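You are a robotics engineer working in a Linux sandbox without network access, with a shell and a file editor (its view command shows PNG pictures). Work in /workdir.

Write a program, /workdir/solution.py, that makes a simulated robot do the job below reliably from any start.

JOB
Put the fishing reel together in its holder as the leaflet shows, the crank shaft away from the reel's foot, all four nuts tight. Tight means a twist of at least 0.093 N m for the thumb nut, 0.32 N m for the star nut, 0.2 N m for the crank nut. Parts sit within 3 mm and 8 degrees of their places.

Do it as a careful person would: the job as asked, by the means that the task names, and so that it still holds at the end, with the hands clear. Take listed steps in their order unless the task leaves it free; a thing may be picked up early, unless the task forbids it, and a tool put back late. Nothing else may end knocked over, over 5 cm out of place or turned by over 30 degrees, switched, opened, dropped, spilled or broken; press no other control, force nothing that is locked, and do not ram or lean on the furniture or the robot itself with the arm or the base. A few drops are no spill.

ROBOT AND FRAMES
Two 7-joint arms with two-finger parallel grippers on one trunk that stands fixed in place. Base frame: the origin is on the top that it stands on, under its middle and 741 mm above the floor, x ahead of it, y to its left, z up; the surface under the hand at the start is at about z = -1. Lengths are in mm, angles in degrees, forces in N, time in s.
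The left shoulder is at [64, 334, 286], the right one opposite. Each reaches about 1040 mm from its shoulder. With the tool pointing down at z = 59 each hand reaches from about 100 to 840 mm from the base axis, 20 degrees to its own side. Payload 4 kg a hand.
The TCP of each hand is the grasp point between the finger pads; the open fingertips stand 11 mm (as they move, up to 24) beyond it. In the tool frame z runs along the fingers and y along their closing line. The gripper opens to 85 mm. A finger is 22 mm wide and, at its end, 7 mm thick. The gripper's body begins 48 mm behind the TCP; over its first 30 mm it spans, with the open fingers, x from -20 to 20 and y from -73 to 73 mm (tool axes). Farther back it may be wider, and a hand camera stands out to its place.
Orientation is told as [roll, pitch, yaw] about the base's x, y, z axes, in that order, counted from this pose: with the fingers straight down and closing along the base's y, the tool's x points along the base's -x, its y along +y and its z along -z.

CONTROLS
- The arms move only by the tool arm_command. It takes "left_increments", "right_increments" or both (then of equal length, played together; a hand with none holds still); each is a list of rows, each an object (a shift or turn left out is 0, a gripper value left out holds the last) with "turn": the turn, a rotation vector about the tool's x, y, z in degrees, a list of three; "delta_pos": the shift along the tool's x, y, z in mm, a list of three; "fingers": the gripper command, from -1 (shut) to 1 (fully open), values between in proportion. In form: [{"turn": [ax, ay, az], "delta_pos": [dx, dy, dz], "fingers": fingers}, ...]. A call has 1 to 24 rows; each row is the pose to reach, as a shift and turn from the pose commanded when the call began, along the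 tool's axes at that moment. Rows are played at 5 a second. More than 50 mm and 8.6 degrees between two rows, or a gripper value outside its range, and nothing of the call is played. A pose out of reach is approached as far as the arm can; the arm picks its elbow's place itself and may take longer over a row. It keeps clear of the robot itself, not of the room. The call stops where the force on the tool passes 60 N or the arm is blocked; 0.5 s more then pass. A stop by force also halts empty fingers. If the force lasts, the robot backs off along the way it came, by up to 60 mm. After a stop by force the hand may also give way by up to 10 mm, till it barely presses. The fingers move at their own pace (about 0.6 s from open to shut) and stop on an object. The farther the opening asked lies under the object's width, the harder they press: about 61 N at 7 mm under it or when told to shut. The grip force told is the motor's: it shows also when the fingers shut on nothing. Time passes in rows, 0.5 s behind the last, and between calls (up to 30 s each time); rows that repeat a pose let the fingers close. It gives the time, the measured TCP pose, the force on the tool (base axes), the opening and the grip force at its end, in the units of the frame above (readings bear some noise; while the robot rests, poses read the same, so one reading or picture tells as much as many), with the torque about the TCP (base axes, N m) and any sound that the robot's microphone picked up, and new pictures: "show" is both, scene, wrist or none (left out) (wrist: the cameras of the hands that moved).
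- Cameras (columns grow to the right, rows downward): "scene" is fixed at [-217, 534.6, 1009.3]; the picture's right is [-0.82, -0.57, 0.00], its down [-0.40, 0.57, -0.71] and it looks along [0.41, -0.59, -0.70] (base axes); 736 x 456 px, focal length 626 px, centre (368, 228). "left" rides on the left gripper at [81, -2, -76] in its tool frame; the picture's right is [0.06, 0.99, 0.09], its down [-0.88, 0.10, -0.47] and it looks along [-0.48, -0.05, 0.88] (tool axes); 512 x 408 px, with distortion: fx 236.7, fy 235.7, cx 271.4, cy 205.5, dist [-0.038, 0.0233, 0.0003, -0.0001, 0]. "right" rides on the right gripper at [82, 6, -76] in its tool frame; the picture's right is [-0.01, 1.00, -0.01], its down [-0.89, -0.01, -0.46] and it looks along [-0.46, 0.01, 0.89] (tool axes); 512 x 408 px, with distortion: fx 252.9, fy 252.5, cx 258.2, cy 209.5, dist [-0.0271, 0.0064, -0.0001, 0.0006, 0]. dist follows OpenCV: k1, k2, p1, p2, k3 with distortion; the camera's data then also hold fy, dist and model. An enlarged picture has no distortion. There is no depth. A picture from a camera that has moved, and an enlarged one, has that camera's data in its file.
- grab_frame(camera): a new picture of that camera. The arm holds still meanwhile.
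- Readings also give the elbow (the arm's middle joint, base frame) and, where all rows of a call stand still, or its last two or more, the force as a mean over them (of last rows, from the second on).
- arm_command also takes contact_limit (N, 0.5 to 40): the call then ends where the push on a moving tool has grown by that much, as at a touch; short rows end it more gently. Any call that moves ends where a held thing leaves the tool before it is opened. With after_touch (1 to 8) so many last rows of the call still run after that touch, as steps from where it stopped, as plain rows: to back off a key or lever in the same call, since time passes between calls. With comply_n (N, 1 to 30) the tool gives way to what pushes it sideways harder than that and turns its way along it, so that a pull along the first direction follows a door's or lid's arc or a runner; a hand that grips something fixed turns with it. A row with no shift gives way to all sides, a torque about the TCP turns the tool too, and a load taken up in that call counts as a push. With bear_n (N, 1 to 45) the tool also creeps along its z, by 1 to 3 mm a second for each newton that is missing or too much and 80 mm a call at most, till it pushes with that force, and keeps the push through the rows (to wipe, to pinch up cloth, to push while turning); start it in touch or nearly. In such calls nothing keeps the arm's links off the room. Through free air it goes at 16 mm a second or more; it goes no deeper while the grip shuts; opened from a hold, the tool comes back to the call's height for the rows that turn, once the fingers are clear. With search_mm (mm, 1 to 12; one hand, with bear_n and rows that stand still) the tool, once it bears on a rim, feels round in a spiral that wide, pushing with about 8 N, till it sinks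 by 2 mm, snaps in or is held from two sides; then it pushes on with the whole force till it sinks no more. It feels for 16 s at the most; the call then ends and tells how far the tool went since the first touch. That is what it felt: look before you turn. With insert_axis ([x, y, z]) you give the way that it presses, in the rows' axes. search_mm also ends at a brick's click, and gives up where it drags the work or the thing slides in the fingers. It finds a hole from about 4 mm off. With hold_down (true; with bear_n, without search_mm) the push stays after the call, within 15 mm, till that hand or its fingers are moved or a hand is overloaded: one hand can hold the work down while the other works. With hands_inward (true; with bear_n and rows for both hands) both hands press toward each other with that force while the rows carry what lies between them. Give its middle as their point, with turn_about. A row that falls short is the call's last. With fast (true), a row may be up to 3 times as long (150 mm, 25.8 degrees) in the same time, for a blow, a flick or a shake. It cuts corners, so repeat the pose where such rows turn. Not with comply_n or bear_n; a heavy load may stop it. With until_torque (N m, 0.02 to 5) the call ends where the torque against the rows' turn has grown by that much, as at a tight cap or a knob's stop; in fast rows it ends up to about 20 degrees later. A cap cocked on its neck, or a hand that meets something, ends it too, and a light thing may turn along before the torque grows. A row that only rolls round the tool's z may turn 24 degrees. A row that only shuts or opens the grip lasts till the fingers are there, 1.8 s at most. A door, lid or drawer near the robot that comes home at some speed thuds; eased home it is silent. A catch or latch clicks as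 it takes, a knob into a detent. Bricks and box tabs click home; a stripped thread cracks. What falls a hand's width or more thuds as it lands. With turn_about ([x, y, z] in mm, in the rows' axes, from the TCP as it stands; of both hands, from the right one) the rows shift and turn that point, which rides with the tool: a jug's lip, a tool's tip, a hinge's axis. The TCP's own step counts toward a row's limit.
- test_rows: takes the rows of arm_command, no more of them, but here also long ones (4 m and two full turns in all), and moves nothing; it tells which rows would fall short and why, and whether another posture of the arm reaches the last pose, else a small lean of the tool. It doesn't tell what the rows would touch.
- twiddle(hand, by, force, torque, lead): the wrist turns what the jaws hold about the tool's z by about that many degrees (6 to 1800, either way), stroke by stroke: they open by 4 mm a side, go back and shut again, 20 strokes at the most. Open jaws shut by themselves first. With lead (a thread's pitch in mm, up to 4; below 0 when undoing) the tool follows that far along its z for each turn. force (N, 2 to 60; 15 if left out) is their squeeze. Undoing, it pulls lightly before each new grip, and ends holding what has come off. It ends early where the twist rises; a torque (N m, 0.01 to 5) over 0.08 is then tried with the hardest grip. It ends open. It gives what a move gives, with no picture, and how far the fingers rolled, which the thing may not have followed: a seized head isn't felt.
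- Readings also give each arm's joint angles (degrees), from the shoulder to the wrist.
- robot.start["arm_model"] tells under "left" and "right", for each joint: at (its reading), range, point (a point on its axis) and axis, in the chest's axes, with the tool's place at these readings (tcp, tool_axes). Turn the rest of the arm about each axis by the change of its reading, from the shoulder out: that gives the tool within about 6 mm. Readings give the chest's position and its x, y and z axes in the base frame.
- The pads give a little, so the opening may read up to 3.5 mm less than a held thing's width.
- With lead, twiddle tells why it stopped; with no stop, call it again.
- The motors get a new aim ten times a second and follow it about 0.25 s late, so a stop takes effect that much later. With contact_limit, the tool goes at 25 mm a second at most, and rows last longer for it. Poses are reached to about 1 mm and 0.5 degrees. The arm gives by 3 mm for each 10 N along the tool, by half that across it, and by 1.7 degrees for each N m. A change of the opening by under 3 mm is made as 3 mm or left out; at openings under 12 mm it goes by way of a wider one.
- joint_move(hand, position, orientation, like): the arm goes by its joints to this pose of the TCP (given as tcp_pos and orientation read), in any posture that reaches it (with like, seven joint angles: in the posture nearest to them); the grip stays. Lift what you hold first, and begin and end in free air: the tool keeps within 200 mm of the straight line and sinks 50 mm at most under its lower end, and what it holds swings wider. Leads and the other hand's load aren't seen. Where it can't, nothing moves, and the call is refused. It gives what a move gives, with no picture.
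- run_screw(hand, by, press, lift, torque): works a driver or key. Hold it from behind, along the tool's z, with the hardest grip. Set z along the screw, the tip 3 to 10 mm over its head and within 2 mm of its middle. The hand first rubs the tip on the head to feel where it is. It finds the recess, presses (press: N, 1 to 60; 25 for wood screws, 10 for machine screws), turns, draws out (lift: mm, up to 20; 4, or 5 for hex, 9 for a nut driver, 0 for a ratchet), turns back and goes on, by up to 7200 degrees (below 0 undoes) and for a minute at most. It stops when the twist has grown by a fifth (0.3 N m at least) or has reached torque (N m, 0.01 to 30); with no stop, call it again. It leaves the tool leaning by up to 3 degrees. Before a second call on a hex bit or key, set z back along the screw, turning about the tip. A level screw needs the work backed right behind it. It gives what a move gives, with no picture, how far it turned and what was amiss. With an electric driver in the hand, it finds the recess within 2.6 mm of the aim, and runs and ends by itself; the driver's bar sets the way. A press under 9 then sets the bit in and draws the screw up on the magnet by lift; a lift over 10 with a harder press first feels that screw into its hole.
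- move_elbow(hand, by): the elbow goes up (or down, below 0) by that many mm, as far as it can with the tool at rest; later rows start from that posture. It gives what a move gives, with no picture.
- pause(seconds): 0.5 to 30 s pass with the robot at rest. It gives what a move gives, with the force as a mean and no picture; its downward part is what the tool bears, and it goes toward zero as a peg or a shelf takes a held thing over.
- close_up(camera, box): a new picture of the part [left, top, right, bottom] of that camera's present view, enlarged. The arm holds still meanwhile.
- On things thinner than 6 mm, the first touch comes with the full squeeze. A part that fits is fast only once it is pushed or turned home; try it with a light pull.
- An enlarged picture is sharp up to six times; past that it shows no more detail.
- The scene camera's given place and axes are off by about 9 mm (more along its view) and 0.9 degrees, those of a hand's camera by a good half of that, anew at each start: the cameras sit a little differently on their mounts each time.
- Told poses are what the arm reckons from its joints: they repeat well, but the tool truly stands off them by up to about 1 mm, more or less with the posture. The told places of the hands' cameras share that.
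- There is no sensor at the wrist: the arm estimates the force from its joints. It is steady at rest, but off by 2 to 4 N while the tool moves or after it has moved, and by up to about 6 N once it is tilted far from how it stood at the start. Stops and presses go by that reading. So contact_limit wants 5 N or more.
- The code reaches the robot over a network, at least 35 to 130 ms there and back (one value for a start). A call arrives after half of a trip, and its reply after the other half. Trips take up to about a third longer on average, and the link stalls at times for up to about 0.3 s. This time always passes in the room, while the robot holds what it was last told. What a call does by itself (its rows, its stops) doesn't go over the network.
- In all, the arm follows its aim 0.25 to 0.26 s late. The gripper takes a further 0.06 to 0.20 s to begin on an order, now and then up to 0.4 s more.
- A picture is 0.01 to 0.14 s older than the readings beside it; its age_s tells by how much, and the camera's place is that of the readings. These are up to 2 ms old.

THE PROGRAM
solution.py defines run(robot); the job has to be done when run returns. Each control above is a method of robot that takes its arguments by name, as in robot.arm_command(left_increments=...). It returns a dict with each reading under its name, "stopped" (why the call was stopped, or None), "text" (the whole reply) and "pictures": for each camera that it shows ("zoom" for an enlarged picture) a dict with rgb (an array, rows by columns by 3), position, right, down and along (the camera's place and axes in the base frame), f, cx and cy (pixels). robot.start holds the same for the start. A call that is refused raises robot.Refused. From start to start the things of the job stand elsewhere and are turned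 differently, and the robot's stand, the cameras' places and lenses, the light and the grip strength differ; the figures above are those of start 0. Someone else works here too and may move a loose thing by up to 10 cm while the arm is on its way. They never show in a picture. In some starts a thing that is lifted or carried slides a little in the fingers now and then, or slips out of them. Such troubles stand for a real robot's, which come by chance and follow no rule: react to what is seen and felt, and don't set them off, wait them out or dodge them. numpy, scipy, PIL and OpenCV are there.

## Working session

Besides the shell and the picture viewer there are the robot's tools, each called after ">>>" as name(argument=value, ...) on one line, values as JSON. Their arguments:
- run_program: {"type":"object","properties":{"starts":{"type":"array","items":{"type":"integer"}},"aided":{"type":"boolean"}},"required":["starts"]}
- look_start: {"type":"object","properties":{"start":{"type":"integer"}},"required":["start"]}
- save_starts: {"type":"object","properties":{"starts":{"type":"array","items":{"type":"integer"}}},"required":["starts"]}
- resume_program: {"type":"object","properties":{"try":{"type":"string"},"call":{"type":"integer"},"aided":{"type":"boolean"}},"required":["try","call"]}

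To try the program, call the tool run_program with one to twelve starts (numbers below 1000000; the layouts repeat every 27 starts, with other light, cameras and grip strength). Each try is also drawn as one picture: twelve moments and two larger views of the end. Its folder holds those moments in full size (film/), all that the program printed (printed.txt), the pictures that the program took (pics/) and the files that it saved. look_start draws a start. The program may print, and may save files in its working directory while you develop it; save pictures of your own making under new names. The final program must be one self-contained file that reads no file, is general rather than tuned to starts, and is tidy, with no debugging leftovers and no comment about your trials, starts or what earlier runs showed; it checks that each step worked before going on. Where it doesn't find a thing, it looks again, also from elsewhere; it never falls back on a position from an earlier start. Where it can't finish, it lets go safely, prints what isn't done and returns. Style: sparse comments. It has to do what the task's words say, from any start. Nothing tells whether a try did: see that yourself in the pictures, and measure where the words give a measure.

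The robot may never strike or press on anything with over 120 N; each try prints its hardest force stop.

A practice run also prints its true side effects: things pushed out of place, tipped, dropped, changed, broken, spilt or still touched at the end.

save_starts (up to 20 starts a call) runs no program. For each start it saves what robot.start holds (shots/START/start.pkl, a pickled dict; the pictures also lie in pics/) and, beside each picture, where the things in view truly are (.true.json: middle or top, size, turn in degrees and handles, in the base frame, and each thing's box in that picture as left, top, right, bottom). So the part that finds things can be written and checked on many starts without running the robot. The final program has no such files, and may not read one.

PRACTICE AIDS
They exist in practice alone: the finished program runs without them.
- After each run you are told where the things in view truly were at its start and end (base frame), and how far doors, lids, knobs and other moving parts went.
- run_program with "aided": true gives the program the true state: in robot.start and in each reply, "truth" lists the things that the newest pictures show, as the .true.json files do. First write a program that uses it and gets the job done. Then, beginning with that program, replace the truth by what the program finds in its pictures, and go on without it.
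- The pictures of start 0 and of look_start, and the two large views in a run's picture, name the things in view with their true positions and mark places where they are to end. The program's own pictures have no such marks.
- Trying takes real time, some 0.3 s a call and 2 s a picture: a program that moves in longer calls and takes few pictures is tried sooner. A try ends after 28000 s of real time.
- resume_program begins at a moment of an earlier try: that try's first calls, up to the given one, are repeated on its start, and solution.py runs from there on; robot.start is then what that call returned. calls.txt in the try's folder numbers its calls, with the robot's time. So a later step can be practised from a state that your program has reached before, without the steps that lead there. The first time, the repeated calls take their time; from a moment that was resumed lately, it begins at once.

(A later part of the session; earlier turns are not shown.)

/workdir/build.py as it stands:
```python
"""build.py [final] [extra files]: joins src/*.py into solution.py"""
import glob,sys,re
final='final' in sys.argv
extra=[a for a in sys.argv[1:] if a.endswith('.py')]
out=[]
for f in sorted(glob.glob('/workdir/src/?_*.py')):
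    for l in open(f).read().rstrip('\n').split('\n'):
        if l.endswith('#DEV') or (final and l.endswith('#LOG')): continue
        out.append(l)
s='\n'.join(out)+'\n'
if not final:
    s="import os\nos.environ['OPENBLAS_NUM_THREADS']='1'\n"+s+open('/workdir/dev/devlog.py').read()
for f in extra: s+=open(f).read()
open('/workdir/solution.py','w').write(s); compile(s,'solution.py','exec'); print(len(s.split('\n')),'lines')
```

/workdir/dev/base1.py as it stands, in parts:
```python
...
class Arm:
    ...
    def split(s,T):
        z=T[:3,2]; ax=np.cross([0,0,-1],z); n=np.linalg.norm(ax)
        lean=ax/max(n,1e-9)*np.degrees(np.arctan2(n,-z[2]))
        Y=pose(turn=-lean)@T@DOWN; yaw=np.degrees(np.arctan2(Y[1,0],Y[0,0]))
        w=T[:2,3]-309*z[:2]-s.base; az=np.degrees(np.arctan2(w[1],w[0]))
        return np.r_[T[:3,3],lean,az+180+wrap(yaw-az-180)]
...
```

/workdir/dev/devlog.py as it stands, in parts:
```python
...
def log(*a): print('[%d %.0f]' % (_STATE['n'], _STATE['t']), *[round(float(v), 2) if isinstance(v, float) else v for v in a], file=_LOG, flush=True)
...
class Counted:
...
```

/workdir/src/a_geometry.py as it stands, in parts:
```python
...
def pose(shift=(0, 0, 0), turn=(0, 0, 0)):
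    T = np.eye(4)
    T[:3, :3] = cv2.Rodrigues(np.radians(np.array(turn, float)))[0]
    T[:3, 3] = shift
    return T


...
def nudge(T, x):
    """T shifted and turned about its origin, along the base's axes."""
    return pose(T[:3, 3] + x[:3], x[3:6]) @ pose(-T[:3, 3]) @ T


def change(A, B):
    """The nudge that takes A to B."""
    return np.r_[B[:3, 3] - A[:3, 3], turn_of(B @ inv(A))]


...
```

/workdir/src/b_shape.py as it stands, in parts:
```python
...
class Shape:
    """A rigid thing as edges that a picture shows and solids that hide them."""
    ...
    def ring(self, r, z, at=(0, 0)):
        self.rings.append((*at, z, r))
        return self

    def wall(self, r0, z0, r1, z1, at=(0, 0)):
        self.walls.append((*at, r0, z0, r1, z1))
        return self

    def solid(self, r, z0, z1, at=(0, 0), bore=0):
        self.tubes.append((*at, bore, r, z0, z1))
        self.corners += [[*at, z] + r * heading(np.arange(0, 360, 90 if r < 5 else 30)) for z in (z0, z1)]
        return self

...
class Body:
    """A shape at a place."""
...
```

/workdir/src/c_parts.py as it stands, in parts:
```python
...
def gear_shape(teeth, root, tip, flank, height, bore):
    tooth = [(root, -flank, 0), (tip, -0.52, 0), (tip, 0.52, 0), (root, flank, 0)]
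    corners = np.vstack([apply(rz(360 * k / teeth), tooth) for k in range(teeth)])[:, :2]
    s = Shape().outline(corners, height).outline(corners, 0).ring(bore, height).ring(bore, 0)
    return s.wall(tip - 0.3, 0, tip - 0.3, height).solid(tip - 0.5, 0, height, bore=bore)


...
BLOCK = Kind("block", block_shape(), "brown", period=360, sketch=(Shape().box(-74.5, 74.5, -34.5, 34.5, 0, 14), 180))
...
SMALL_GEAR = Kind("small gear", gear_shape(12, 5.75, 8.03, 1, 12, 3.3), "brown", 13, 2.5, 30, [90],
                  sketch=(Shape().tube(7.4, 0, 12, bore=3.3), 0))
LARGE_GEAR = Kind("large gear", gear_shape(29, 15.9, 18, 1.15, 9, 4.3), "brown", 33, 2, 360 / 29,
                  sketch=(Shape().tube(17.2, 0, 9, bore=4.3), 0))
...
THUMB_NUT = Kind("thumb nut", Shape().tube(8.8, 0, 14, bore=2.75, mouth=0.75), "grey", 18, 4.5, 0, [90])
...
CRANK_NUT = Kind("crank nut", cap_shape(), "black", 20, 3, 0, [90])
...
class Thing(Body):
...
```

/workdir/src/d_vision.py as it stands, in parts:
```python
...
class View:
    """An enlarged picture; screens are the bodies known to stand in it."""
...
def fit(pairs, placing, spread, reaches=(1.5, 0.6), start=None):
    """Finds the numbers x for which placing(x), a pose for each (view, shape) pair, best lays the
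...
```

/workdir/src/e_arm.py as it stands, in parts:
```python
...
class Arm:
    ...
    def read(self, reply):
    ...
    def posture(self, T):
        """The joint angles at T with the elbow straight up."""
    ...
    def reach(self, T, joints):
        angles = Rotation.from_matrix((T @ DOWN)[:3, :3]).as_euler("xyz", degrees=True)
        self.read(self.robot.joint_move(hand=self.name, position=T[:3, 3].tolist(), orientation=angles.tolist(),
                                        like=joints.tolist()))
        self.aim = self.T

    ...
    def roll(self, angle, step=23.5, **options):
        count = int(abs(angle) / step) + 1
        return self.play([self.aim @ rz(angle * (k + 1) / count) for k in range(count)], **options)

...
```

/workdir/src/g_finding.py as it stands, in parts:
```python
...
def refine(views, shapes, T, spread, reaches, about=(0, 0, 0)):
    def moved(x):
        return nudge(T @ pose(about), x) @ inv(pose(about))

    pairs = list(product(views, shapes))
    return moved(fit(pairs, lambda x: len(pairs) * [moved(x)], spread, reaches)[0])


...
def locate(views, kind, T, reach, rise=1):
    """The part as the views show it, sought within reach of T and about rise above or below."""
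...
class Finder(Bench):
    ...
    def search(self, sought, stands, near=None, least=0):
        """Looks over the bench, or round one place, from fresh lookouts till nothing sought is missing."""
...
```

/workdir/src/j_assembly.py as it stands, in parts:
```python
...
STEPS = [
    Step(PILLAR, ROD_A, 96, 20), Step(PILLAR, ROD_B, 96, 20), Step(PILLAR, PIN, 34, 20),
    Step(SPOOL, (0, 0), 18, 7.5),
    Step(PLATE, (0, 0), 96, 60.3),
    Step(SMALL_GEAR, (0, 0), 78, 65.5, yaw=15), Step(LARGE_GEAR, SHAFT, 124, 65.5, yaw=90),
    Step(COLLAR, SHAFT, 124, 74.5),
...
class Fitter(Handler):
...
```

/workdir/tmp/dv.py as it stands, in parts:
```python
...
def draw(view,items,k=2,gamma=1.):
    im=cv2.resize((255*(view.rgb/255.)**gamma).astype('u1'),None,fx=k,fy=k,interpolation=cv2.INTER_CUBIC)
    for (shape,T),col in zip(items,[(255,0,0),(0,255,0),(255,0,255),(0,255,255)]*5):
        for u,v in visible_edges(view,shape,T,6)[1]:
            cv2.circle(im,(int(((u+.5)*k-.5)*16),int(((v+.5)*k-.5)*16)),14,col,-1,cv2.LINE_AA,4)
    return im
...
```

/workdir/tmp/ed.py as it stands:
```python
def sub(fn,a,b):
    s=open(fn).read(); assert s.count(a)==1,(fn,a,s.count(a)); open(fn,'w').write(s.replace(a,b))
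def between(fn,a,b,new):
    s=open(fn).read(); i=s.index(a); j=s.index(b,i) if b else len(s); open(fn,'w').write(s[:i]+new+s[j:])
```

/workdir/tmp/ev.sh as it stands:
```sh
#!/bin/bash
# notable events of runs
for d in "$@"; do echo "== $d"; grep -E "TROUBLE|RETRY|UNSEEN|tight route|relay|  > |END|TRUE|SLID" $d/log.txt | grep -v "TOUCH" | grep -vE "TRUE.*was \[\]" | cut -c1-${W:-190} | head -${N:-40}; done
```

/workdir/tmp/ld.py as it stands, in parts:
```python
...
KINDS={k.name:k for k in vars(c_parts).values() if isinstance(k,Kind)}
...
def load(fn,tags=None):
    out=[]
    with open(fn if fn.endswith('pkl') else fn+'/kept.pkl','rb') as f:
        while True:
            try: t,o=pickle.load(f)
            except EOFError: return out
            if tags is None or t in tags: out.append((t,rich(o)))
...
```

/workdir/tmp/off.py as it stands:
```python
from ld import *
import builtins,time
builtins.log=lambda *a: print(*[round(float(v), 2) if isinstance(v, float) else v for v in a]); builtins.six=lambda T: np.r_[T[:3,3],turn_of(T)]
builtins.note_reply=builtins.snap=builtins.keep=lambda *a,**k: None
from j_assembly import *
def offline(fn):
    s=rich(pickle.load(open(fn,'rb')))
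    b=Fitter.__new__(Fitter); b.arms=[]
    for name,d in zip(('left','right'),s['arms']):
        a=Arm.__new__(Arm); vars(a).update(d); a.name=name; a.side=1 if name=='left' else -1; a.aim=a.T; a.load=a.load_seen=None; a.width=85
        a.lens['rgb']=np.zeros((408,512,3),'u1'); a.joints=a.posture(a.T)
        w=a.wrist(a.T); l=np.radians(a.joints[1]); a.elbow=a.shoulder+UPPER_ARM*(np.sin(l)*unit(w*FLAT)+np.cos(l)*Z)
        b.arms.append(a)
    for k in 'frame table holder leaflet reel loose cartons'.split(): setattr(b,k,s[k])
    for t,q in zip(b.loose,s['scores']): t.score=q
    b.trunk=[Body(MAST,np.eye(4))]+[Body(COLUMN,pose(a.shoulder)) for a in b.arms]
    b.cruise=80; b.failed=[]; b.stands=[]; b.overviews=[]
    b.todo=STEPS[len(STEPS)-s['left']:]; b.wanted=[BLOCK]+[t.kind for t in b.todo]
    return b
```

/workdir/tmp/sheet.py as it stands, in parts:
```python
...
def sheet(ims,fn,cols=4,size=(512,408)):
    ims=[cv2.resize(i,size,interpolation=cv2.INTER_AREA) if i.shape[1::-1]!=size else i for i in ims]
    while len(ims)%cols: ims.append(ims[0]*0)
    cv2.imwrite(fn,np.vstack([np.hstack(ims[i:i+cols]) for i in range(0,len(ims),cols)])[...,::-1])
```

```bash
cd /workdir; tail -4 runs/020_start3/calls.txt; tail -4 runs/020_start1/calls.txt; python3 - <<'E'
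import pickle
s=pickle.load(open('shots/3/start.pkl','rb')); print(s['arm_model']['left']['range'],s['arm_model']['right']['range'])
E
cat > dev/resume.py <<'E'

def revive(robot, fn):
    s = pickle.load(open(fn, 'rb'))
    kinds = {k.name: k for k in globals().values() if isinstance(k, Kind)}
    def rich(o):
        if isinstance(o, list): return [rich(v) for v in o]
        if isinstance(o, dict) and o.get('_') == 'thing': return Thing(kinds[o['name']], o['T'])
        if isinstance(o, dict) and o.get('_') == 'body':
            sh = Shape(); vars(sh).update(o['shape']); return Body(sh, o['T'])
        return o
    todo = STEPS[len(STEPS) - s['left']:]
    robot.start.setdefault('chest position', np.array([0, 0, s['arms'][0]['shoulder'][2]]))
    robot.start['arm_model'] = {n: {'point': [d['shoulder'] - robot.start['chest position']]} for n, d in zip(('left', 'right'), s['arms'])}
    b = Fitter(robot, [BLOCK] + [t.kind for t in todo])
    for a, d in zip(b.arms, s['arms']): a.correction, a.grey, a.mount = d['correction'], d['grey'], d['mount']
    for k in 'frame table holder leaflet reel loose cartons'.split(): setattr(b, k, rich(s[k]))
    for t, q in zip(b.loose, s['scores']): t.score = q
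    b.cruise = 80
    return b, todo
E
cat > dev/x1.py <<'E'

def run(robot):
    robot = Counted(robot)
    import glob
    b, todo = revive(robot, sorted(glob.glob('/workdir/runs/020_start3/state_*.pkl'))[-1])
    arm = b.arms[0]; T = arm.aim
    log(arm.joints, arm.posture(T), arm.elbow, b.arms[1].elbow, b.arms[1].T[:3, 3])
    def tryit(tag, T, j):
        try:
            arm.reach(T, j); log(tag, 'ok', arm.joints, change(T, arm.T)); return True
        except robot.Refused as e:
            log(tag, 'refused', e); return False
    n = int(abs(arm.joints[2]) / 28)
    for k in (n + .2, 8, 2, 1):
        if tryit('share %s' % k, T, arm.joints + (arm.posture(T) - arm.joints) / k): return
    for by in (20,):
        r = arm.read(robot.move_elbow(hand='left', by=by)); log('elbow', arm.joints, arm.elbow)
    if tryit('after elbow', T, arm.joints + (arm.posture(T) - arm.joints) / 3): return
    arm.roll(20 * np.sign(arm.joints[2])); log('rolled', arm.joints)
    tryit('after roll', arm.aim, arm.joints + (arm.posture(arm.aim) - arm.joints) / 3)
E
python3 build.py dev/resume.py dev/x1.py
```

```text
241 280.1 s arm_command
242 280.2 s close_up
243 281.8 s arm_command
244 285.8 s arm_command
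931 1268.5 s arm_command
932 1269.9 s arm_command
933 1271.8 s arm_command
934 1272.7 s arm_command
[[-175.0, 175.0], [-126.0, 126.0], [-175.0, 175.0], [2.0, 145.0], [-175.0, 175.0], [-117.0, 117.0], [-175.0, 175.0]] [[-175.0, 175.0], [-126.0, 126.0], [-175.0, 175.0], [2.0, 145.0], [-175.0, 175.0], [-117.0, 117.0], [-175.0, 175.0]]
1814 lines
```

>>> resume_program(try="020_start3", call=244, aided=true)

```text
start 3: the program ran to its end; ended at 288 s after 10 calls; force stops 0; side effects: fr pillar is still touched; picture: runs/021_start3/film.png
truly, at the start (base frame, mm): spacer pillar middle [432.0, 293.0, 16.0], turned -55.0 degrees; spacer pillar middle [570.0, -33.0, 16.0], turned 174.0 degrees; spacer pillar middle [514.0, -125.0, 16.0], turned 147.0 degrees; line spool middle [208.0, 127.0, 31.0], turned -41.0 degrees; small gear middle [479.0, -344.0, 2.0], turned 158.0 degrees; large gear middle [370.0, 285.0, 1.0], turned -70.0 degrees; drag collar middle [454.0, -190.0, 6.0], turned -138.0 degrees; gear cover middle [380.0, -342.0, 10.0], turned -132.0 degrees; double crank middle [527.0, -253.0, 12.0], turned -77.0 degrees; thumb nut middle [496.0, -75.0, 3.0], turned -128.0 degrees; thumb nut middle [551.0, -119.0, 3.0], turned 46.0 degrees; star nut middle [515.0, 68.0, 2.0], turned -5.0 degrees; crank nut middle [285.0, -266.0, 5.0], turned 76.0 degrees; float carton middle [663.0, 384.0, 46.0], turned 52.0 degrees; reel frame middle [372.0, -44.0, 60.0], turned -89.0 degrees; spool block middle [437.0, 206.0, 9.0], turned -147.0 degrees
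truly, at the end (base frame, mm): spacer pillar middle [384.0, 31.0, 177.0], turned -62.0 degrees; spacer pillar middle [370.0, -83.0, 52.0], turned -110.0 degrees; spacer pillar middle [368.0, -5.0, 52.0], turned 179.0 degrees; line spool middle [208.0, 127.0, 31.0], turned -41.0 degrees; bridge plate middle [117.0, -33.0, 28.0], turned 16.0 degrees; small gear middle [479.0, -344.0, 2.0], turned 158.0 degrees; large gear middle [370.0, 285.0, 1.0], turned -70.0 degrees; drag collar middle [454.0, -190.0, 6.0], turned -138.0 degrees; gear cover middle [380.0, -342.0, 10.0], turned -132.0 degrees; double crank middle [527.0, -253.0, 12.0], turned -77.0 degrees; thumb nut middle [496.0, -75.0, 3.0], turned -128.0 degrees; thumb nut middle [551.0, -119.0, 3.0], turned 46.0 degrees; star nut middle [515.0, 68.0, 2.0], turned -5.0 degrees; crank nut middle [285.0, -266.0, 5.0], turned 76.0 degrees; reel frame middle [373.0, -44.0, 60.0], turned -88.0 degrees; spool block middle [437.0, 206.0, 9.0], turned -147.0 degrees
```

```bash
cd /workdir; grep -v TRUE runs/021*/log.txt | cut -c1-250; ls runs/020_start17/pics | sed -n '300,304p'; cat runs/020_start17/pics/$(ls runs/020_start17/pics | grep json | sed -n 150p)
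```

```text
[0 286]     > left hand out of reach, approached as far as the arm can: row 16 (row 16: joint 1 at its end (1 is at the shoulder); short by 9.0 mm and 0.0 degrees)
[1 286]     > left hand out of reach, approached as far as the arm can: row 16 (row 16: joint 1 at its end (1 is at the shoulder); short by 9.0 mm and 0.0 degrees)
[2 286] [175.6 -54.5  90.9  98.2  54.6  84.6   0.2] [42.64 24.06  0.   96.53 -0.14 59.7  49.43] [399.1 344.2 534.8] [ -29.9 -319.9  697. ] [ 226.4 -497.1  408.9]
[2 286] share 3.2 refused it found no way there; nothing moved
[2 286] share 8 refused it found no way there; nothing moved
[2 286] share 2 refused it found no way there; nothing moved
[2 286] share 1 refused it found no way there; nothing moved
[3 287] elbow [175.5 -51.   95.1  98.3  51.4  80.9   3.2] [383.2 343.1 556.1]
[3 287] after elbow refused it found no way there; nothing moved
[4 288] rolled [175.3 -55.5  89.5  98.4  55.4  85.5  19.4]
[4 288] after roll refused it found no way there; nothing moved
350_zoom.png
356_zoom.json
356_zoom.png
358_zoom.json
358_zoom.png
{"position": [334.2, 15.2, 260.6], "right": [0.996, -0.0579, 0.0689], "down": [-0.0795, -0.924, 0.3741], "along": [0.042, -0.378, -0.9248], "f": 575.0, "cx": 220.3, "cy": 153.2, "age_s": 0.045}
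```

```bash
cd /workdir; grep -E "STEP|plan|TROUBLE|RETRY|UNSEEN|tight|stand|over|  > " runs/020_start11/log.txt | grep -v TOUCH | sed -n '14,90p' | cut -c1-165; sed -n '/STEP 10/,/^\[706/p' runs/020_start16/log.txt | grep -v TRUE | cut -c1-170
```

```text
[228 262] STEP 2 pillar
[228 262]  plan right [ 521.5  -337.78   19.43] spin 135 tilt 0 open 26 cost 4.43 
[231 266]   hover 0.73 [-1.03 -0.64  0.31  0.07 -0.1   0.03]
[233 268]   over 0.75 [-0.01  0.06 -0.28 -0.   -0.07 -0.02] z 0.13 | true [-1.4  0.4 -0.5] yaw -0 tilt 0
[256 295] STEP 3 spool
[256 295]  plan right [ 622.94 -191.84   33.8 ] spin 195 tilt 0 open 20 cost 0.6 
[261 301]   hover 0.67 [-2.21 -1.77  0.44  0.1  -0.03  0.14]
[263 303]   over 0.68 [ 0.04  0.04  0.11 -0.12  0.25 -0.1 ] z 0.02 | true [-0.9  0.6 -0.4] yaw -0 tilt 0
[284 329] STEP 4 bridge plate
[284 329]  plan right [ 382.9  -381.38   30.95] spin 270 tilt 0 open 22 cost 1.72 
[287 333]   hover 0.81 [-1.14 -0.31  0.22  0.07  0.05 -0.18]
[289 335]   over 0.79 [-0.09  0.02  0.08  0.08  0.08  0.01] z 0.41 | true [-0.7  0.7 -0.2] yaw -0 tilt 0
[312 362] STEP 5 small gear
[312 362]  plan right [ 382.51 -138.2     5.34] spin 165 tilt 0 open 27 cost 1.55 
[317 370]   hover 0.63 [-0.49  0.14  1.01  0.    0.06  0.07]
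[319 372]   over 0.69 [-0.22 -0.01 -0.48  0.09  0.18 -0.04] z 0.53 | true [-0.8  0.1 -0.9] yaw -10 tilt 0
[336 392]   down True 1.53 [ 0.3  -0.25  1.53  0.03  0.04  0.27] [-0.5  0.4  2.5] RETRY
[347 402]   down True 1.57 [-0.2   0.52  1.57  0.04  0.03  0.31] [-0.1  0.4  2.3] RETRY
[358 413]   down True 1.73 [ 0.42 -0.94  1.73  0.05  0.01 -0.19] [-0.6  0.1  1.8] RETRY
[369 423]   down True 1.83 [-0.44  0.98  1.83  0.05 -0.02 -0.11] [-0.8  0.8  2.3] RETRY
[386 438] STEP 6 large gear
[386 438]  plan right [477.86  16.95   4.27] spin 195 tilt 0 open 47 cost 1.13 
[389 442]   hover 0.74 [1.53 1.8  0.82 0.03 0.05 0.1 ]
[391 444]   over 0.71 [-0.46 -0.25 -1.37 -0.16  0.55 -0.02] z -0.11 | true [-1.  -0.5  0.3] yaw -4 tilt 0
[414 473] STEP 7 drag collar
[414 473]  plan right [ 660.49 -363.33    9.59] spin 180 tilt 0 open 29 cost 0.63 
[417 477]   hover 0.54 [-1.65 -1.03 -0.26  0.06  0.17 -0.  ]
[419 479]   over 0.51 [-0.06 -0.04 -0.21 -0.04 -0.08  0.  ] z 0.28 | true [-0.8  0.4 -0.1] yaw -0 tilt 0
[442 506] STEP 8 gear cover
[442 506]  plan right [ 538.16 -520.75   12.36] spin 90 tilt 0 open 34 cost 2.05 
[445 511]   hover 0.67 [-1.78 -0.9   0.54  0.05 -0.18  0.18]
[447 513]   over 0.71 [-0.14 -0.11 -0.03 -0.   -0.07 -0.06] z 0.04 | true [-0.2  0.8  0.1] yaw 0 tilt 0
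[454 520]       TRUE gear cover [ 491. -234.  166.] yaw -40.0 tilt 1 was []
[458 526]       TRUE gear cover [ 492. -235.  132.] yaw -40.0 tilt 1 was [[491.0, -234.0, 166.0]]
[463 531]       TRUE gear cover [ 492. -234.   98.] yaw -41.0 tilt 0 was [[491.0, -234.0, 166.0], [492.0, -235.0, 132.0]]
[470 540] STEP 9 thumb nut
[470 540]  plan right [ 475.05 -446.92    6.15] spin 165 tilt 0 open 32 cost 0.88 
[475 549]   hover 0.53 [-2.72 -0.47 -2.22 -0.26 -0.38  0.01]
[477 552]   over 0.57 [ 0.94 -0.26  2.32  0.04 -0.61  0.52] z -0.09 | true [-0.2  0.6 -0.2] yaw -0 tilt 0
[574 700] STEP 10 thumb nut
[574 700]  plan left [ 299.73 -301.73    6.16] spin 105 tilt 0 open 32 cost 4.52 relay
[582 721]   hover 0.52 [-2.81  0.54 -1.4  -0.34  0.06 -0.  ]
[584 723]   over 0.55 [ 0.11 -0.64  1.75 -0.05  0.03 -0.  ] z 0.18 | true [ 1.  -0.2 -0.5] yaw 0 tilt 0
[597 742]  plan right [ 352.43 -134.71    6.32] spin 240 tilt 0 open 32 cost 2.02 
[605 762]   hover 0.49 [-0.05 -0.24 -0.94  0.37 -0.17  0.01]
[607 764]   over 0.56 [ 0.22 -0.06  0.42  0.52 -0.42 -0.19] z -0.53 | true [-0.5  0.1  0.2] yaw 0 tilt 0
[695 915]       TRUE gear cover [ 492. -234.   94.] yaw -42.0 tilt 0 was [[492.0, -235.0, 132.0], [492.0, -234.0, 98.0]]
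[709 934] STEP 11 star nut
[709 934]  plan right [ 861.66 -436.96    5.69] spin 120 tilt 25 open 56 cost 7.3 relay
[714 941]   hover 0.58 [-1.07  1.27  0.25  0.13 -0.06 -0.  ]
[716 944]   over 0.55 [-0.   -0.17 -0.35  0.03 -0.22  0.04] z 0.26 | true [-0.6  0.9 -0.6] yaw -0 tilt 0
[729 963]  plan right [ 652.43 -294.71    5.32] spin 180 tilt 0 open 56 cost 0.6 
[732 967]   hover 0.6 [ 1.35 -1.09  0.73 -0.17  0.06 -0.2 ]
[734 969]   over 0.59 [ 0.07  0.06  0.2  -0.07 -0.18 -0.13] z 0.91 | true [-0.8  0.7 -1.2] yaw 0 tilt 0
[751 990]   down True 1.65 [ 0.21  0.46  1.65  0.04  0.09 -0.01] [ 1.5 -0.1  2.4] RETRY
[762 1000]   down True 1.89 [ 0.47 -0.41  1.89  0.02  0.14  0.04] [1.5 0.3 1.9] RETRY
[773 1011]   down True 2.01 [ 0.12 -0.74  2.01  0.   -0.    0.11] [-1.1  1.5  2.1] RETRY
[784 1022]   down True 1.76 [ 0.87 -0.44  1.76 -0.12  0.13  0.24] [1.2 1.1 1.5] RETRY
[795 1032]   down True 2.01 [ 1.   -0.42  2.01 -0.04  0.16 -0.19] [1.2 0.  1.7] RETRY
[806 1043]   down True 2.19 [ 0.7  -0.34  2.19 -0.16  0.08  0.09] [0.5 3.6 2.9] RETRY
[815 1050]   down True 24.42 [-1.19 -1.21 24.42  0.02 -0.31  0.2 ] [ 0.7 -0.2  1.1] RETRY
[826 1060]   down True 2.1 [ 1.1  -0.9   2.1  -0.1   0.2   0.11] [ 0.4 -1.3  1.5] RETRY
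[837 1071]   down True 1.9 [ 1.23 -0.2   1.9  -0.11  0.11 -0.24] [ 2.2 -0.4  2.3] RETRY
[848 1082]   down True 1.88 [ 0.95  0.12  1.88 -0.22  0.03 -0.14] [2.7 2.9 3.6] RETRY
[857 1088]   down True 24.56 [-0.8   1.95 24.56  0.06  0.04 -0.1 ] [ 1.7 -0.3  0.6] RETRY
[866 1094]   down True 24.61 [-2.25 -0.44 24.61 -0.04  0.06 -0.  ] [ 0.7 -0.5  1.7] RETRY
[869 1097]   TROUBLE the star nut did not go on
[877 1109] STEP 11 star nut
[877 1109]  plan right [ 452.43 -414.71    5.32] spin 60 tilt 0 open 56 cost 1.19 
[880 1114]   hover 0.63 [ 1.05 -1.    0.67 -0.08  0.11  0.42]
[882 1116]   over 0.6 [-0.13 -0.22 -0.02 -0.09 -0.07  0.02] z 0.63 | true [-1.4  0.9 -1. ] yaw -0 tilt 0
[899 1138]   down True 2.18 [-0.47 -0.45  2.18  0.16 -0.2   0.28] [0.3 1.9 2.8] RETRY
[910 1148]   down True 2.03 [-0.5  -0.75  2.03  0.24 -0.24 -0.1 ] [1.4 1.2 1.3] RETRY
[921 1159]   down True 2.21 [-0.52 -0.12  2.21  0.11 -0.28  0.01] [-2.4  2.1  2.2] RETRY
[932 1170]   down True 1.97 [-0.41 -1.06  1.97  0.29 -0.15 -0.05] [1.4 2.2 1.4] RETRY
[943 1181]   down True 1.77 [-0.49 -0.54  1.77  0.23 -0.22  0.09] [1.7 0.9 0.8] RETRY
[952 1188]   down True 24.6 [ 0.78  1.18 24.6  -0.36 -0.24 -0.12] [ 1.1 -0.2  2.4] RETRY
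[656 907] STEP 10 thumb nut
[656 907]  plan left [ 242.14 -418.27   -2.57] spin 90 tilt 12 open 32 cost 6.9 relay
[659 914]   hover 0.62 [ 1.09 -0.17 -3.46 -0.14  0.2  -0.  ]
[661 917]   over 0.57 [ 0.23 -0.84  3.61 -0.45 -0.25  0.54] z -0.0 | true [ 0.6 -0.8  0.4] yaw 0 tilt 0
[666 922]   gripped 17.6 0.6 [-0.31 -0.29  0.5   0.39  0.38  0.72] bias [-1.04  0.21  1.2  -0.31 -0.08 -0.53] at [-6.52  0.01 20.8 ]
[670 930]   in hand 17.6 0.57 [-0.18  0.05  0.2  -0.28 -0.1  -0.48] | true [-0.4 -0.9  1. ] yaw -0 tilt 1
[671 932]     > stopped in row 6 (left hand): TOUCH
[671 932]   set down [ 0.37  0.36 13.59  0.03 -0.11  0.11] [ 397.88 -130.99   -9.42]
[673 935]  plan right [ 397.88 -130.99   -2.42] spin 240 tilt 0 open 32 cost 1.66 
[681 957]   hover 0.57 [-2.43 -1.36 10.06  0.2  -0.26 -0.01]
[683 959]   over 0.55 [ 1.51  1.01  3.47  0.4  -0.2   0.24] z 13.51 | true [ 1.1 -0.6  0.9] yaw 0 tilt 0
[685 962]     > stopped in row 5 (right hand): TOUCH
[685 962]   TROUBLE the fingers met something beside the thumb nut
[687 964]  plan right [ 396.91 -131.42   11.1 ] spin 270 tilt 0 open 32 cost 1.33 
[692 970]   hover 0.49 [ 0.01 -1.27 -2.48  0.13 -0.16 -0.15]
[694 972]   over 0.49 [ 0.49  0.61  1.75  0.19 -0.06  0.25] z 12.78 | true [0.6 0.1 1.6] yaw -0 tilt 0
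[699 978]   gripped 17.2 0.53 [-0.39 -0.07  0.15 -0.15  0.9   0.13] bias [-0.2  -0.02  0.23 -0.15  0.14  0.02] at [-0.58  0.22 19.43]
[703 984]   in hand 17.2 0.46 [ 0.04 -0.01 -0.04  0.2  -0.05 -0.03] | true [-0.7  0.6  1.5] yaw 0 tilt 1
[704 984]   reel [-0.14  0.2  -0.4  -0.01  0.01 -0.09] 0.68 | true [ 0.8 -1.5  0.5] yaw -0 tilt 0
[706 986]   in hand 17.2 0.4 [-0.2   0.    0.22 -0.24 -0.12  0.07] | true [-0.9  1.4  1.8] yaw -0 tilt 1
```

```bash
cd /workdir
cat > tmp/pv.py <<'E'
from off import *
import re,json,glob
from PIL import Image
def picks(d):
    """(kind, arm, middle, views, bench) for each pick in a run"""
    b=offline(sorted(glob.glob(d+'/state_*.pkl'),key=lambda f:int(f.split('_')[-1][:-4]))[0]); out=[]
    def view(n,arm):
        f=glob.glob(d+'/pics/%03d_zoom.png'%n)[0]; j=json.load(open(f[:-3]+'json')); j['rgb']=np.array(Image.open(f).convert('RGB'))
        v=View(j,arm.correction,arm.grey); v.tool=v.told@inv(arm.mount); v.arm=arm; return v
    for l in open(d+'/log.txt'):
        n=int(l[1:].split()[0]) if l[0]=='[' else 0; w=l.split()
        if ' STEP ' in l: kind=KINDS[' '.join(w[4:])]
        elif ' plan ' in l:
            arm=b.arms[w[3]=='right']; cur=dict(kind=kind,arm=arm,middle=np.array(re.search(r'\[([^\]]*)\] spin',l)[1].split(),float),b=b,d=d,tilt=int(re.search(r'tilt (\S+)',l)[1]),opening=int(re.search(r'open (\S+)',l)[1]),hand=[],seen=[],reel=[]); out.append(cur)
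        elif len(w)>2 and w[2] in('hover','over','gripped'): cur[w[2]]=view(n,arm)
        elif len(w)>3 and w[2]=='in': cur['hand'].append(view(n,arm))
        elif len(w)>3 and w[2] in('seen','reel'): cur[w[2]].append(view(n,arm))
    return [c for c in out if 'gripped' in c]
E
cd tmp; cat > t2.py <<'E'
from pv import *
P=[p for s in (17,11,16) for p in picks('/workdir/runs/020_start%d'%s)]
ims=[]
for k in (THUMB_NUT,CRANK_NUT,SMALL_GEAR,LARGE_GEAR):
    for p in [p for p in P if p['kind'] is k][:3:2]:
        v=p['over']; t=locate([p['hover']],k,pose([*p['middle'][:2],p['b'].table]),5,.2)
        T=refine([p['hover'],v],[k.shape],t.T,(2,2,.2,.1,.1,4),(2,1,.5),k.middle)
        ims.append(draw(v,[(k.shape,T)],2,.6 if k is CRANK_NUT else 1)[::-1,::-1])
sheet(ims,'a.png',4,(640,510))
E
python3 t2.py
```

```text
Traceback (most recent call last):
  File "/workdir/tmp/t2.py", line 2, in <module>
    P=[p for s in (17,11,16) for p in picks('/workdir/runs/020_start%d'%s)]
                                      ~~~~~^^^^^^^^^^^^^^^^^^^^^^^^^^^^^^^
  File "/workdir/tmp/pv.py", line 15, in picks
    elif len(w)>2 and w[2] in('hover','over','gripped'): cur[w[2]]=view(n,arm)
                                                                   ~~~~^^^^^^^
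  File "/workdir/tmp/pv.py", line 8, in view
    f=glob.glob(d+'/pics/%03d_zoom.png'%n)[0]; j=json.load(open(f[:-3]+'json')); j['rgb']=np.array(Image.open(f).convert('RGB'))
      ~~~~~~~~~~~~~~~~~~~~~~~~~~~~~~~~~~~~^^^
IndexError: list index out of range
```

View /workdir/tmp/a.png

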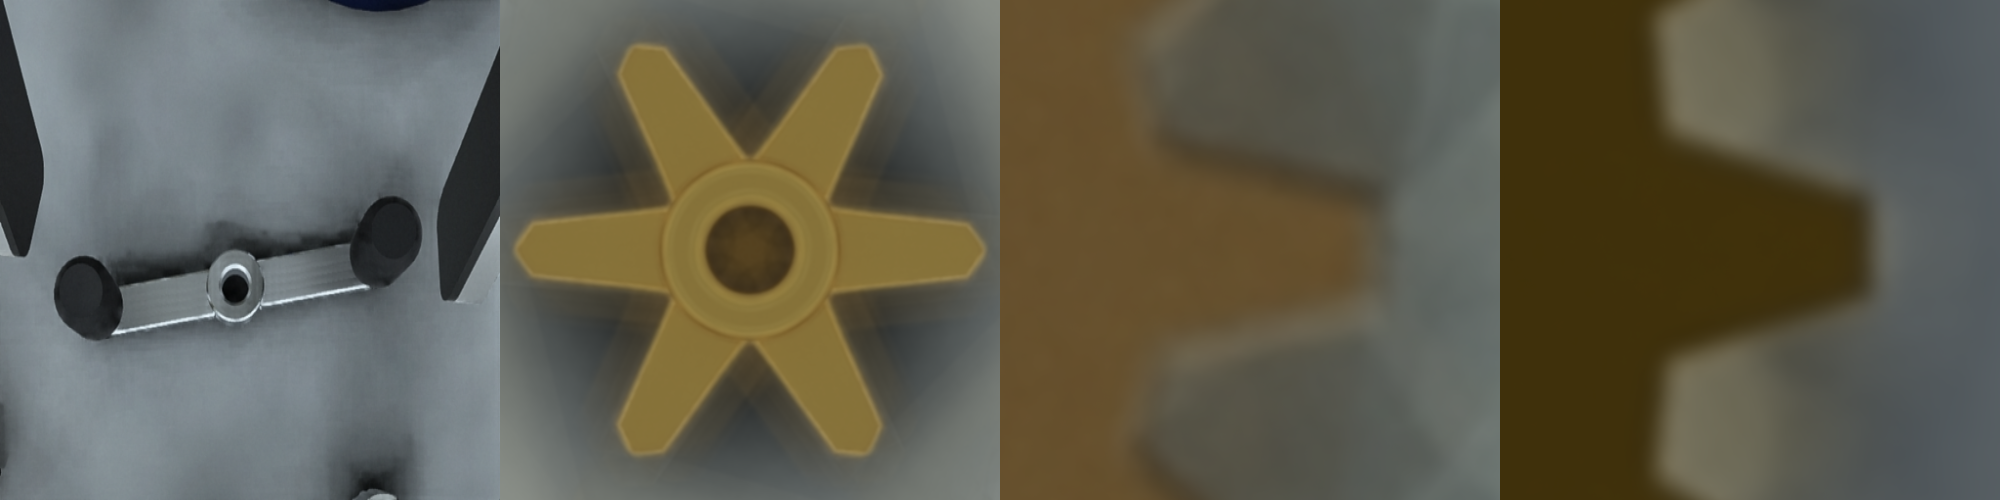

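```bash
cd /workdir; ls runs/020_start17/pics | grep png | sed -n '95,118p' | tr '\n' ' '; echo; grep close_up runs/020_start17/calls.txt | sed -n '90,113p' | awk '{printf $1" "}'; echo; ls runs/020_start17/pics | grep -c zoom.png; grep -c close_up runs/020_start17/calls.txt
```

```text
187_zoom.png 188_zoom.png 189_zoom.png 190_zoom.png 191_zoom.png 192_zoom.png 198_zoom.png 200_zoom.png 206_zoom.png 210_zoom.png 211_zoom.png 213_zoom.png 214_zoom.png 220_zoom.png 225_zoom.png 226_zoom.png 229_zoom.png 231_zoom.png 237_zoom.png 241_zoom.png 242_zoom.png 245_zoom.png 246_zoom.png 251_zoom.png 
164 165 166 167 168 173 175 180 184 185 187 188 193 197 198 201 203 208 212 213 215 216 221 225 
242
242
```

```bash
cd /workdir/tmp; python3 - <<'E'
from ed import *
sub('pv.py',"f=glob.glob(d+'/pics/%03d_zoom.png'%n)[0];","f=files[n];")
sub('pv.py',"    def view(n,arm):","    files=dict(zip([int(l.split()[0])+2 for l in open(d+'/calls.txt') if 'close_up' in l],sorted(glob.glob(d+'/pics/*_zoom.png'),key=lambda f:int(f.split('/')[-1].split('_')[0]))))\n    def view(n,arm):")
E
head -4 ../runs/020_start17/calls.txt; python3 t2.py
```

```text
1 0.1 s grab_frame
2 0.1 s grab_frame
3 2.1 s arm_command
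4 2.1 s close_upTraceback (most recent call last):
  File "/workdir/tmp/t2.py", line 2, in <module>
    P=[p for s in (17,11,16) for p in picks('/workdir/runs/020_start%d'%s)]
                                      ~~~~~^^^^^^^^^^^^^^^^^^^^^^^^^^^^^^^
  File "/workdir/tmp/pv.py", line 16, in picks
    elif len(w)>2 and w[2] in('hover','over','gripped'): cur[w[2]]=view(n,arm)
                                                                   ~~~~^^^^^^^
  File "/workdir/tmp/pv.py", line 9, in view
    f=files[n]; j=json.load(open(f[:-3]+'json')); j['rgb']=np.array(Image.open(f).convert('RGB'))
      ~~~~~^^^
KeyError: 173
```

```bash
cd /workdir/tmp; sed -i 's/int(l.split()\[0\])+2/int(l.split()[0])/' pv.py; python3 t2.py
```

```text
(no output)
```

View /workdir/tmp/a.png

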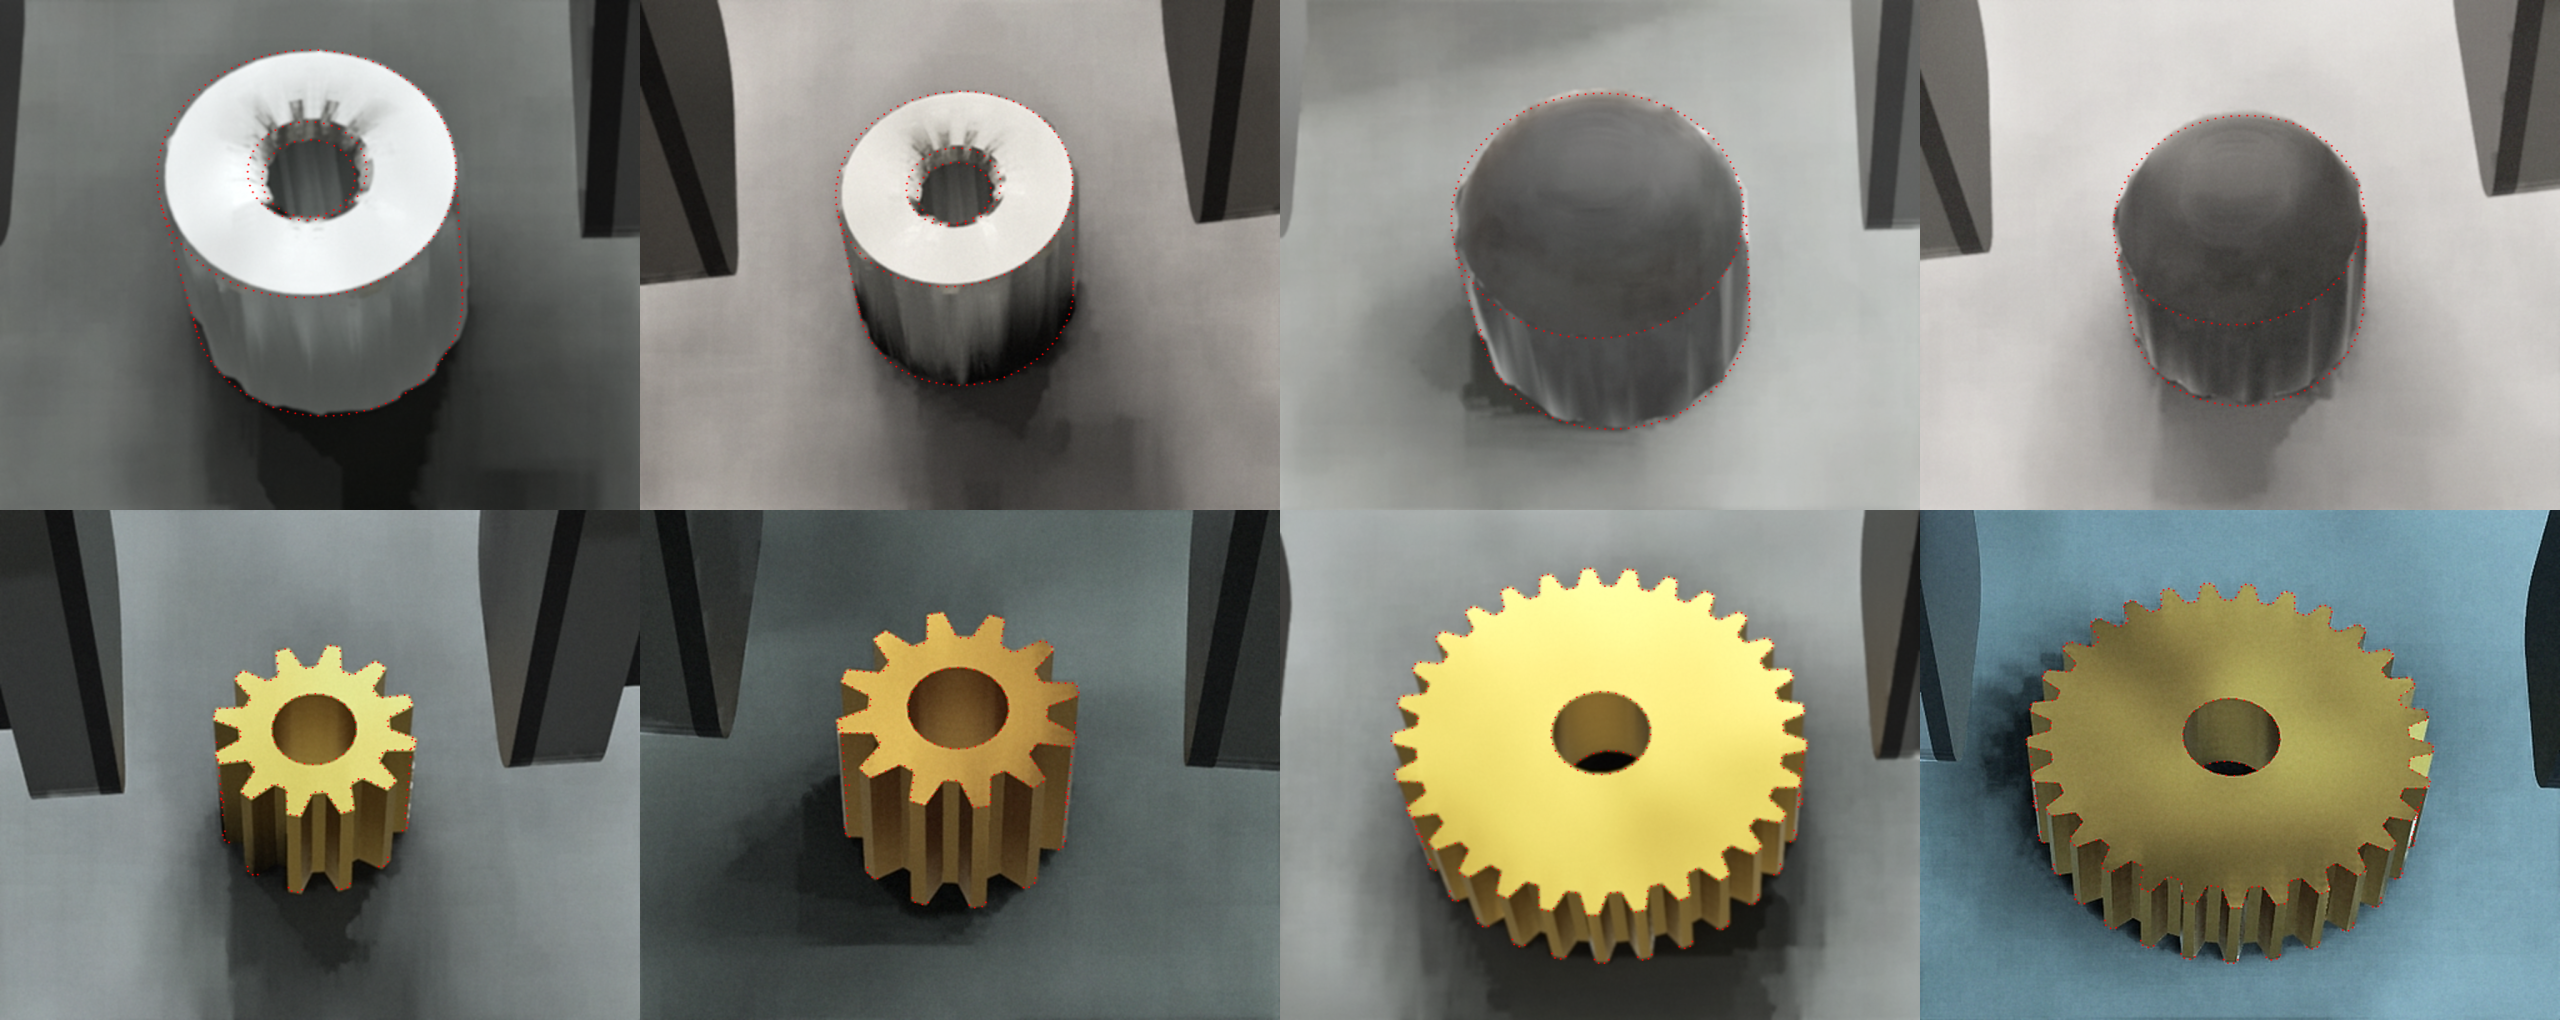

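```bash
cd /workdir/tmp; cat > t3.py <<'E'
from pv import *
P=[p for s in (17,11,16,1) for p in picks('/workdir/runs/020_start%d'%s)]
def tune(k,make,x,steps):
    D=[]
    for p in P:
        if p['kind'] is k and abs(p['middle'][2]-k.height/2-p['b'].table)<4:
            t=locate([p['hover']],k,pose([*p['middle'][:2],p['b'].table+.2]),5,.05); D.append(([p['hover'],p['over']],t.T))
    def q(x,sz=.05,show=False):
        s=make(*x); out=[]
        for vs,T in D:
            for v in vs:
                y,c=fit([(v,s)],lambda y:[nudge(T,y)],(2,2,sz,.05,.05,4),(1.5,.7,.4,.4)); out.append((c,y[2]))
        out=np.array(out)
        if show: print('  dz',out[:,1])
        return out[:,0].mean()
    x=np.array(x,float); best=q(x); print(k.name,len(D),best); q(x,3,True)
    for f in (1,.5):
        for i in range(len(x)):
            for sg in (1,-1):
                while True:
                    y=x.copy(); y[i]+=sg*f*steps[i]; c=q(y)
                    if c<=best: break
                    x,best=y,c
    print(' ->',x.round(3).tolist(),best); q(x,3,True)
tune(THUMB_NUT,lambda rt,rw,rb,zb,rm,ri,zi:Shape().ring(rt,14).wall(rw,1,rw,13).ring(rb,zb).ring(rm,14).ring(ri,zi).solid(8.45,0,13.9,bore=3.3),(8.5,8.8,8.8,.5,3.4,2.8,13.2),(.06,.1,.1,.2,.1,.1,.2))
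tune(CRANK_NUT,lambda rt,zt,rw,rb,zb,rd,zd:Shape().ring(rt,zt).wall(rw,1,rw,12.5).ring(rb,zb).ring(rd,zd).solid(9.4,0,12.8).solid(rd-.1,12,zd),(9.6,13,9.85,9.8,.6,8,15),(.1,.2,.1,.1,.2,.2,.2))
tune(SMALL_GEAR,lambda r,t,f,b:gear_shape(12,r,t,f,12,b),(5.75,8.03,1,3.3),(.05,.04,.05,.04))
tune(LARGE_GEAR,lambda r,t,f,b:gear_shape(29,r,t,f,9,b),(15.9,18,1.15,4.3),(.05,.04,.05,.04))
E
timeout 550 python3 t3.py
```

```text
thumb nut 9 0.529792107303806
  dz [1.59 0.75 1.2  0.88 1.15 1.31 0.79 0.91 1.38 0.65 1.42 0.95 1.14 1.12 1.13 0.93 1.5  1.26]
 -> [8.56, 9.0, 9.0, 0.7, 3.65, 2.75, 13.2] 0.6261665197415895
  dz [ 0.21 -0.08 -0.66 -0.08 -0.37  0.3  -0.76  0.1  -0.8  -0.32 -0.27  0.1  -0.39  0.19 -0.39  0.   -0.02  0.29]
crank nut 5 0.3375432004453104
  dz [-3.2  -0.73  0.51  0.89 -1.39  1.05 -1.75 -0.89 -2.85 -0.64]
 -> [9.45, 12.6, 9.9, 9.5, 0.6, 8.4, 14.6] 0.4167037791288439
  dz [ 0.83 -0.27  1.38  0.47  1.02  0.34  0.45  0.02  0.19  0.41]
small gear 6 0.7362116132630755
  dz [1.63 1.15 1.29 1.21 1.4  1.15 1.26 0.68 1.3  0.9  0.9  0.64]
 -> [5.85, 8.05, 1.075, 3.32] 0.8074754898550003
  dz [ 0.45  0.31  0.05  0.31  0.13  0.48  0.13 -0.04  0.22  0.1  -0.15 -0.07]
large gear 5 0.7661078634247647
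  dz [0.63 0.17 0.96 0.57 0.24 0.11 0.64 0.52 0.85 0.33]
 -> [16.0, 18.02, 1.2, 4.26] 0.8056756821085237
  dz [ 0.08 -0.16  0.4   0.23 -0.38 -0.26  0.06  0.16  0.28 -0.04]
```

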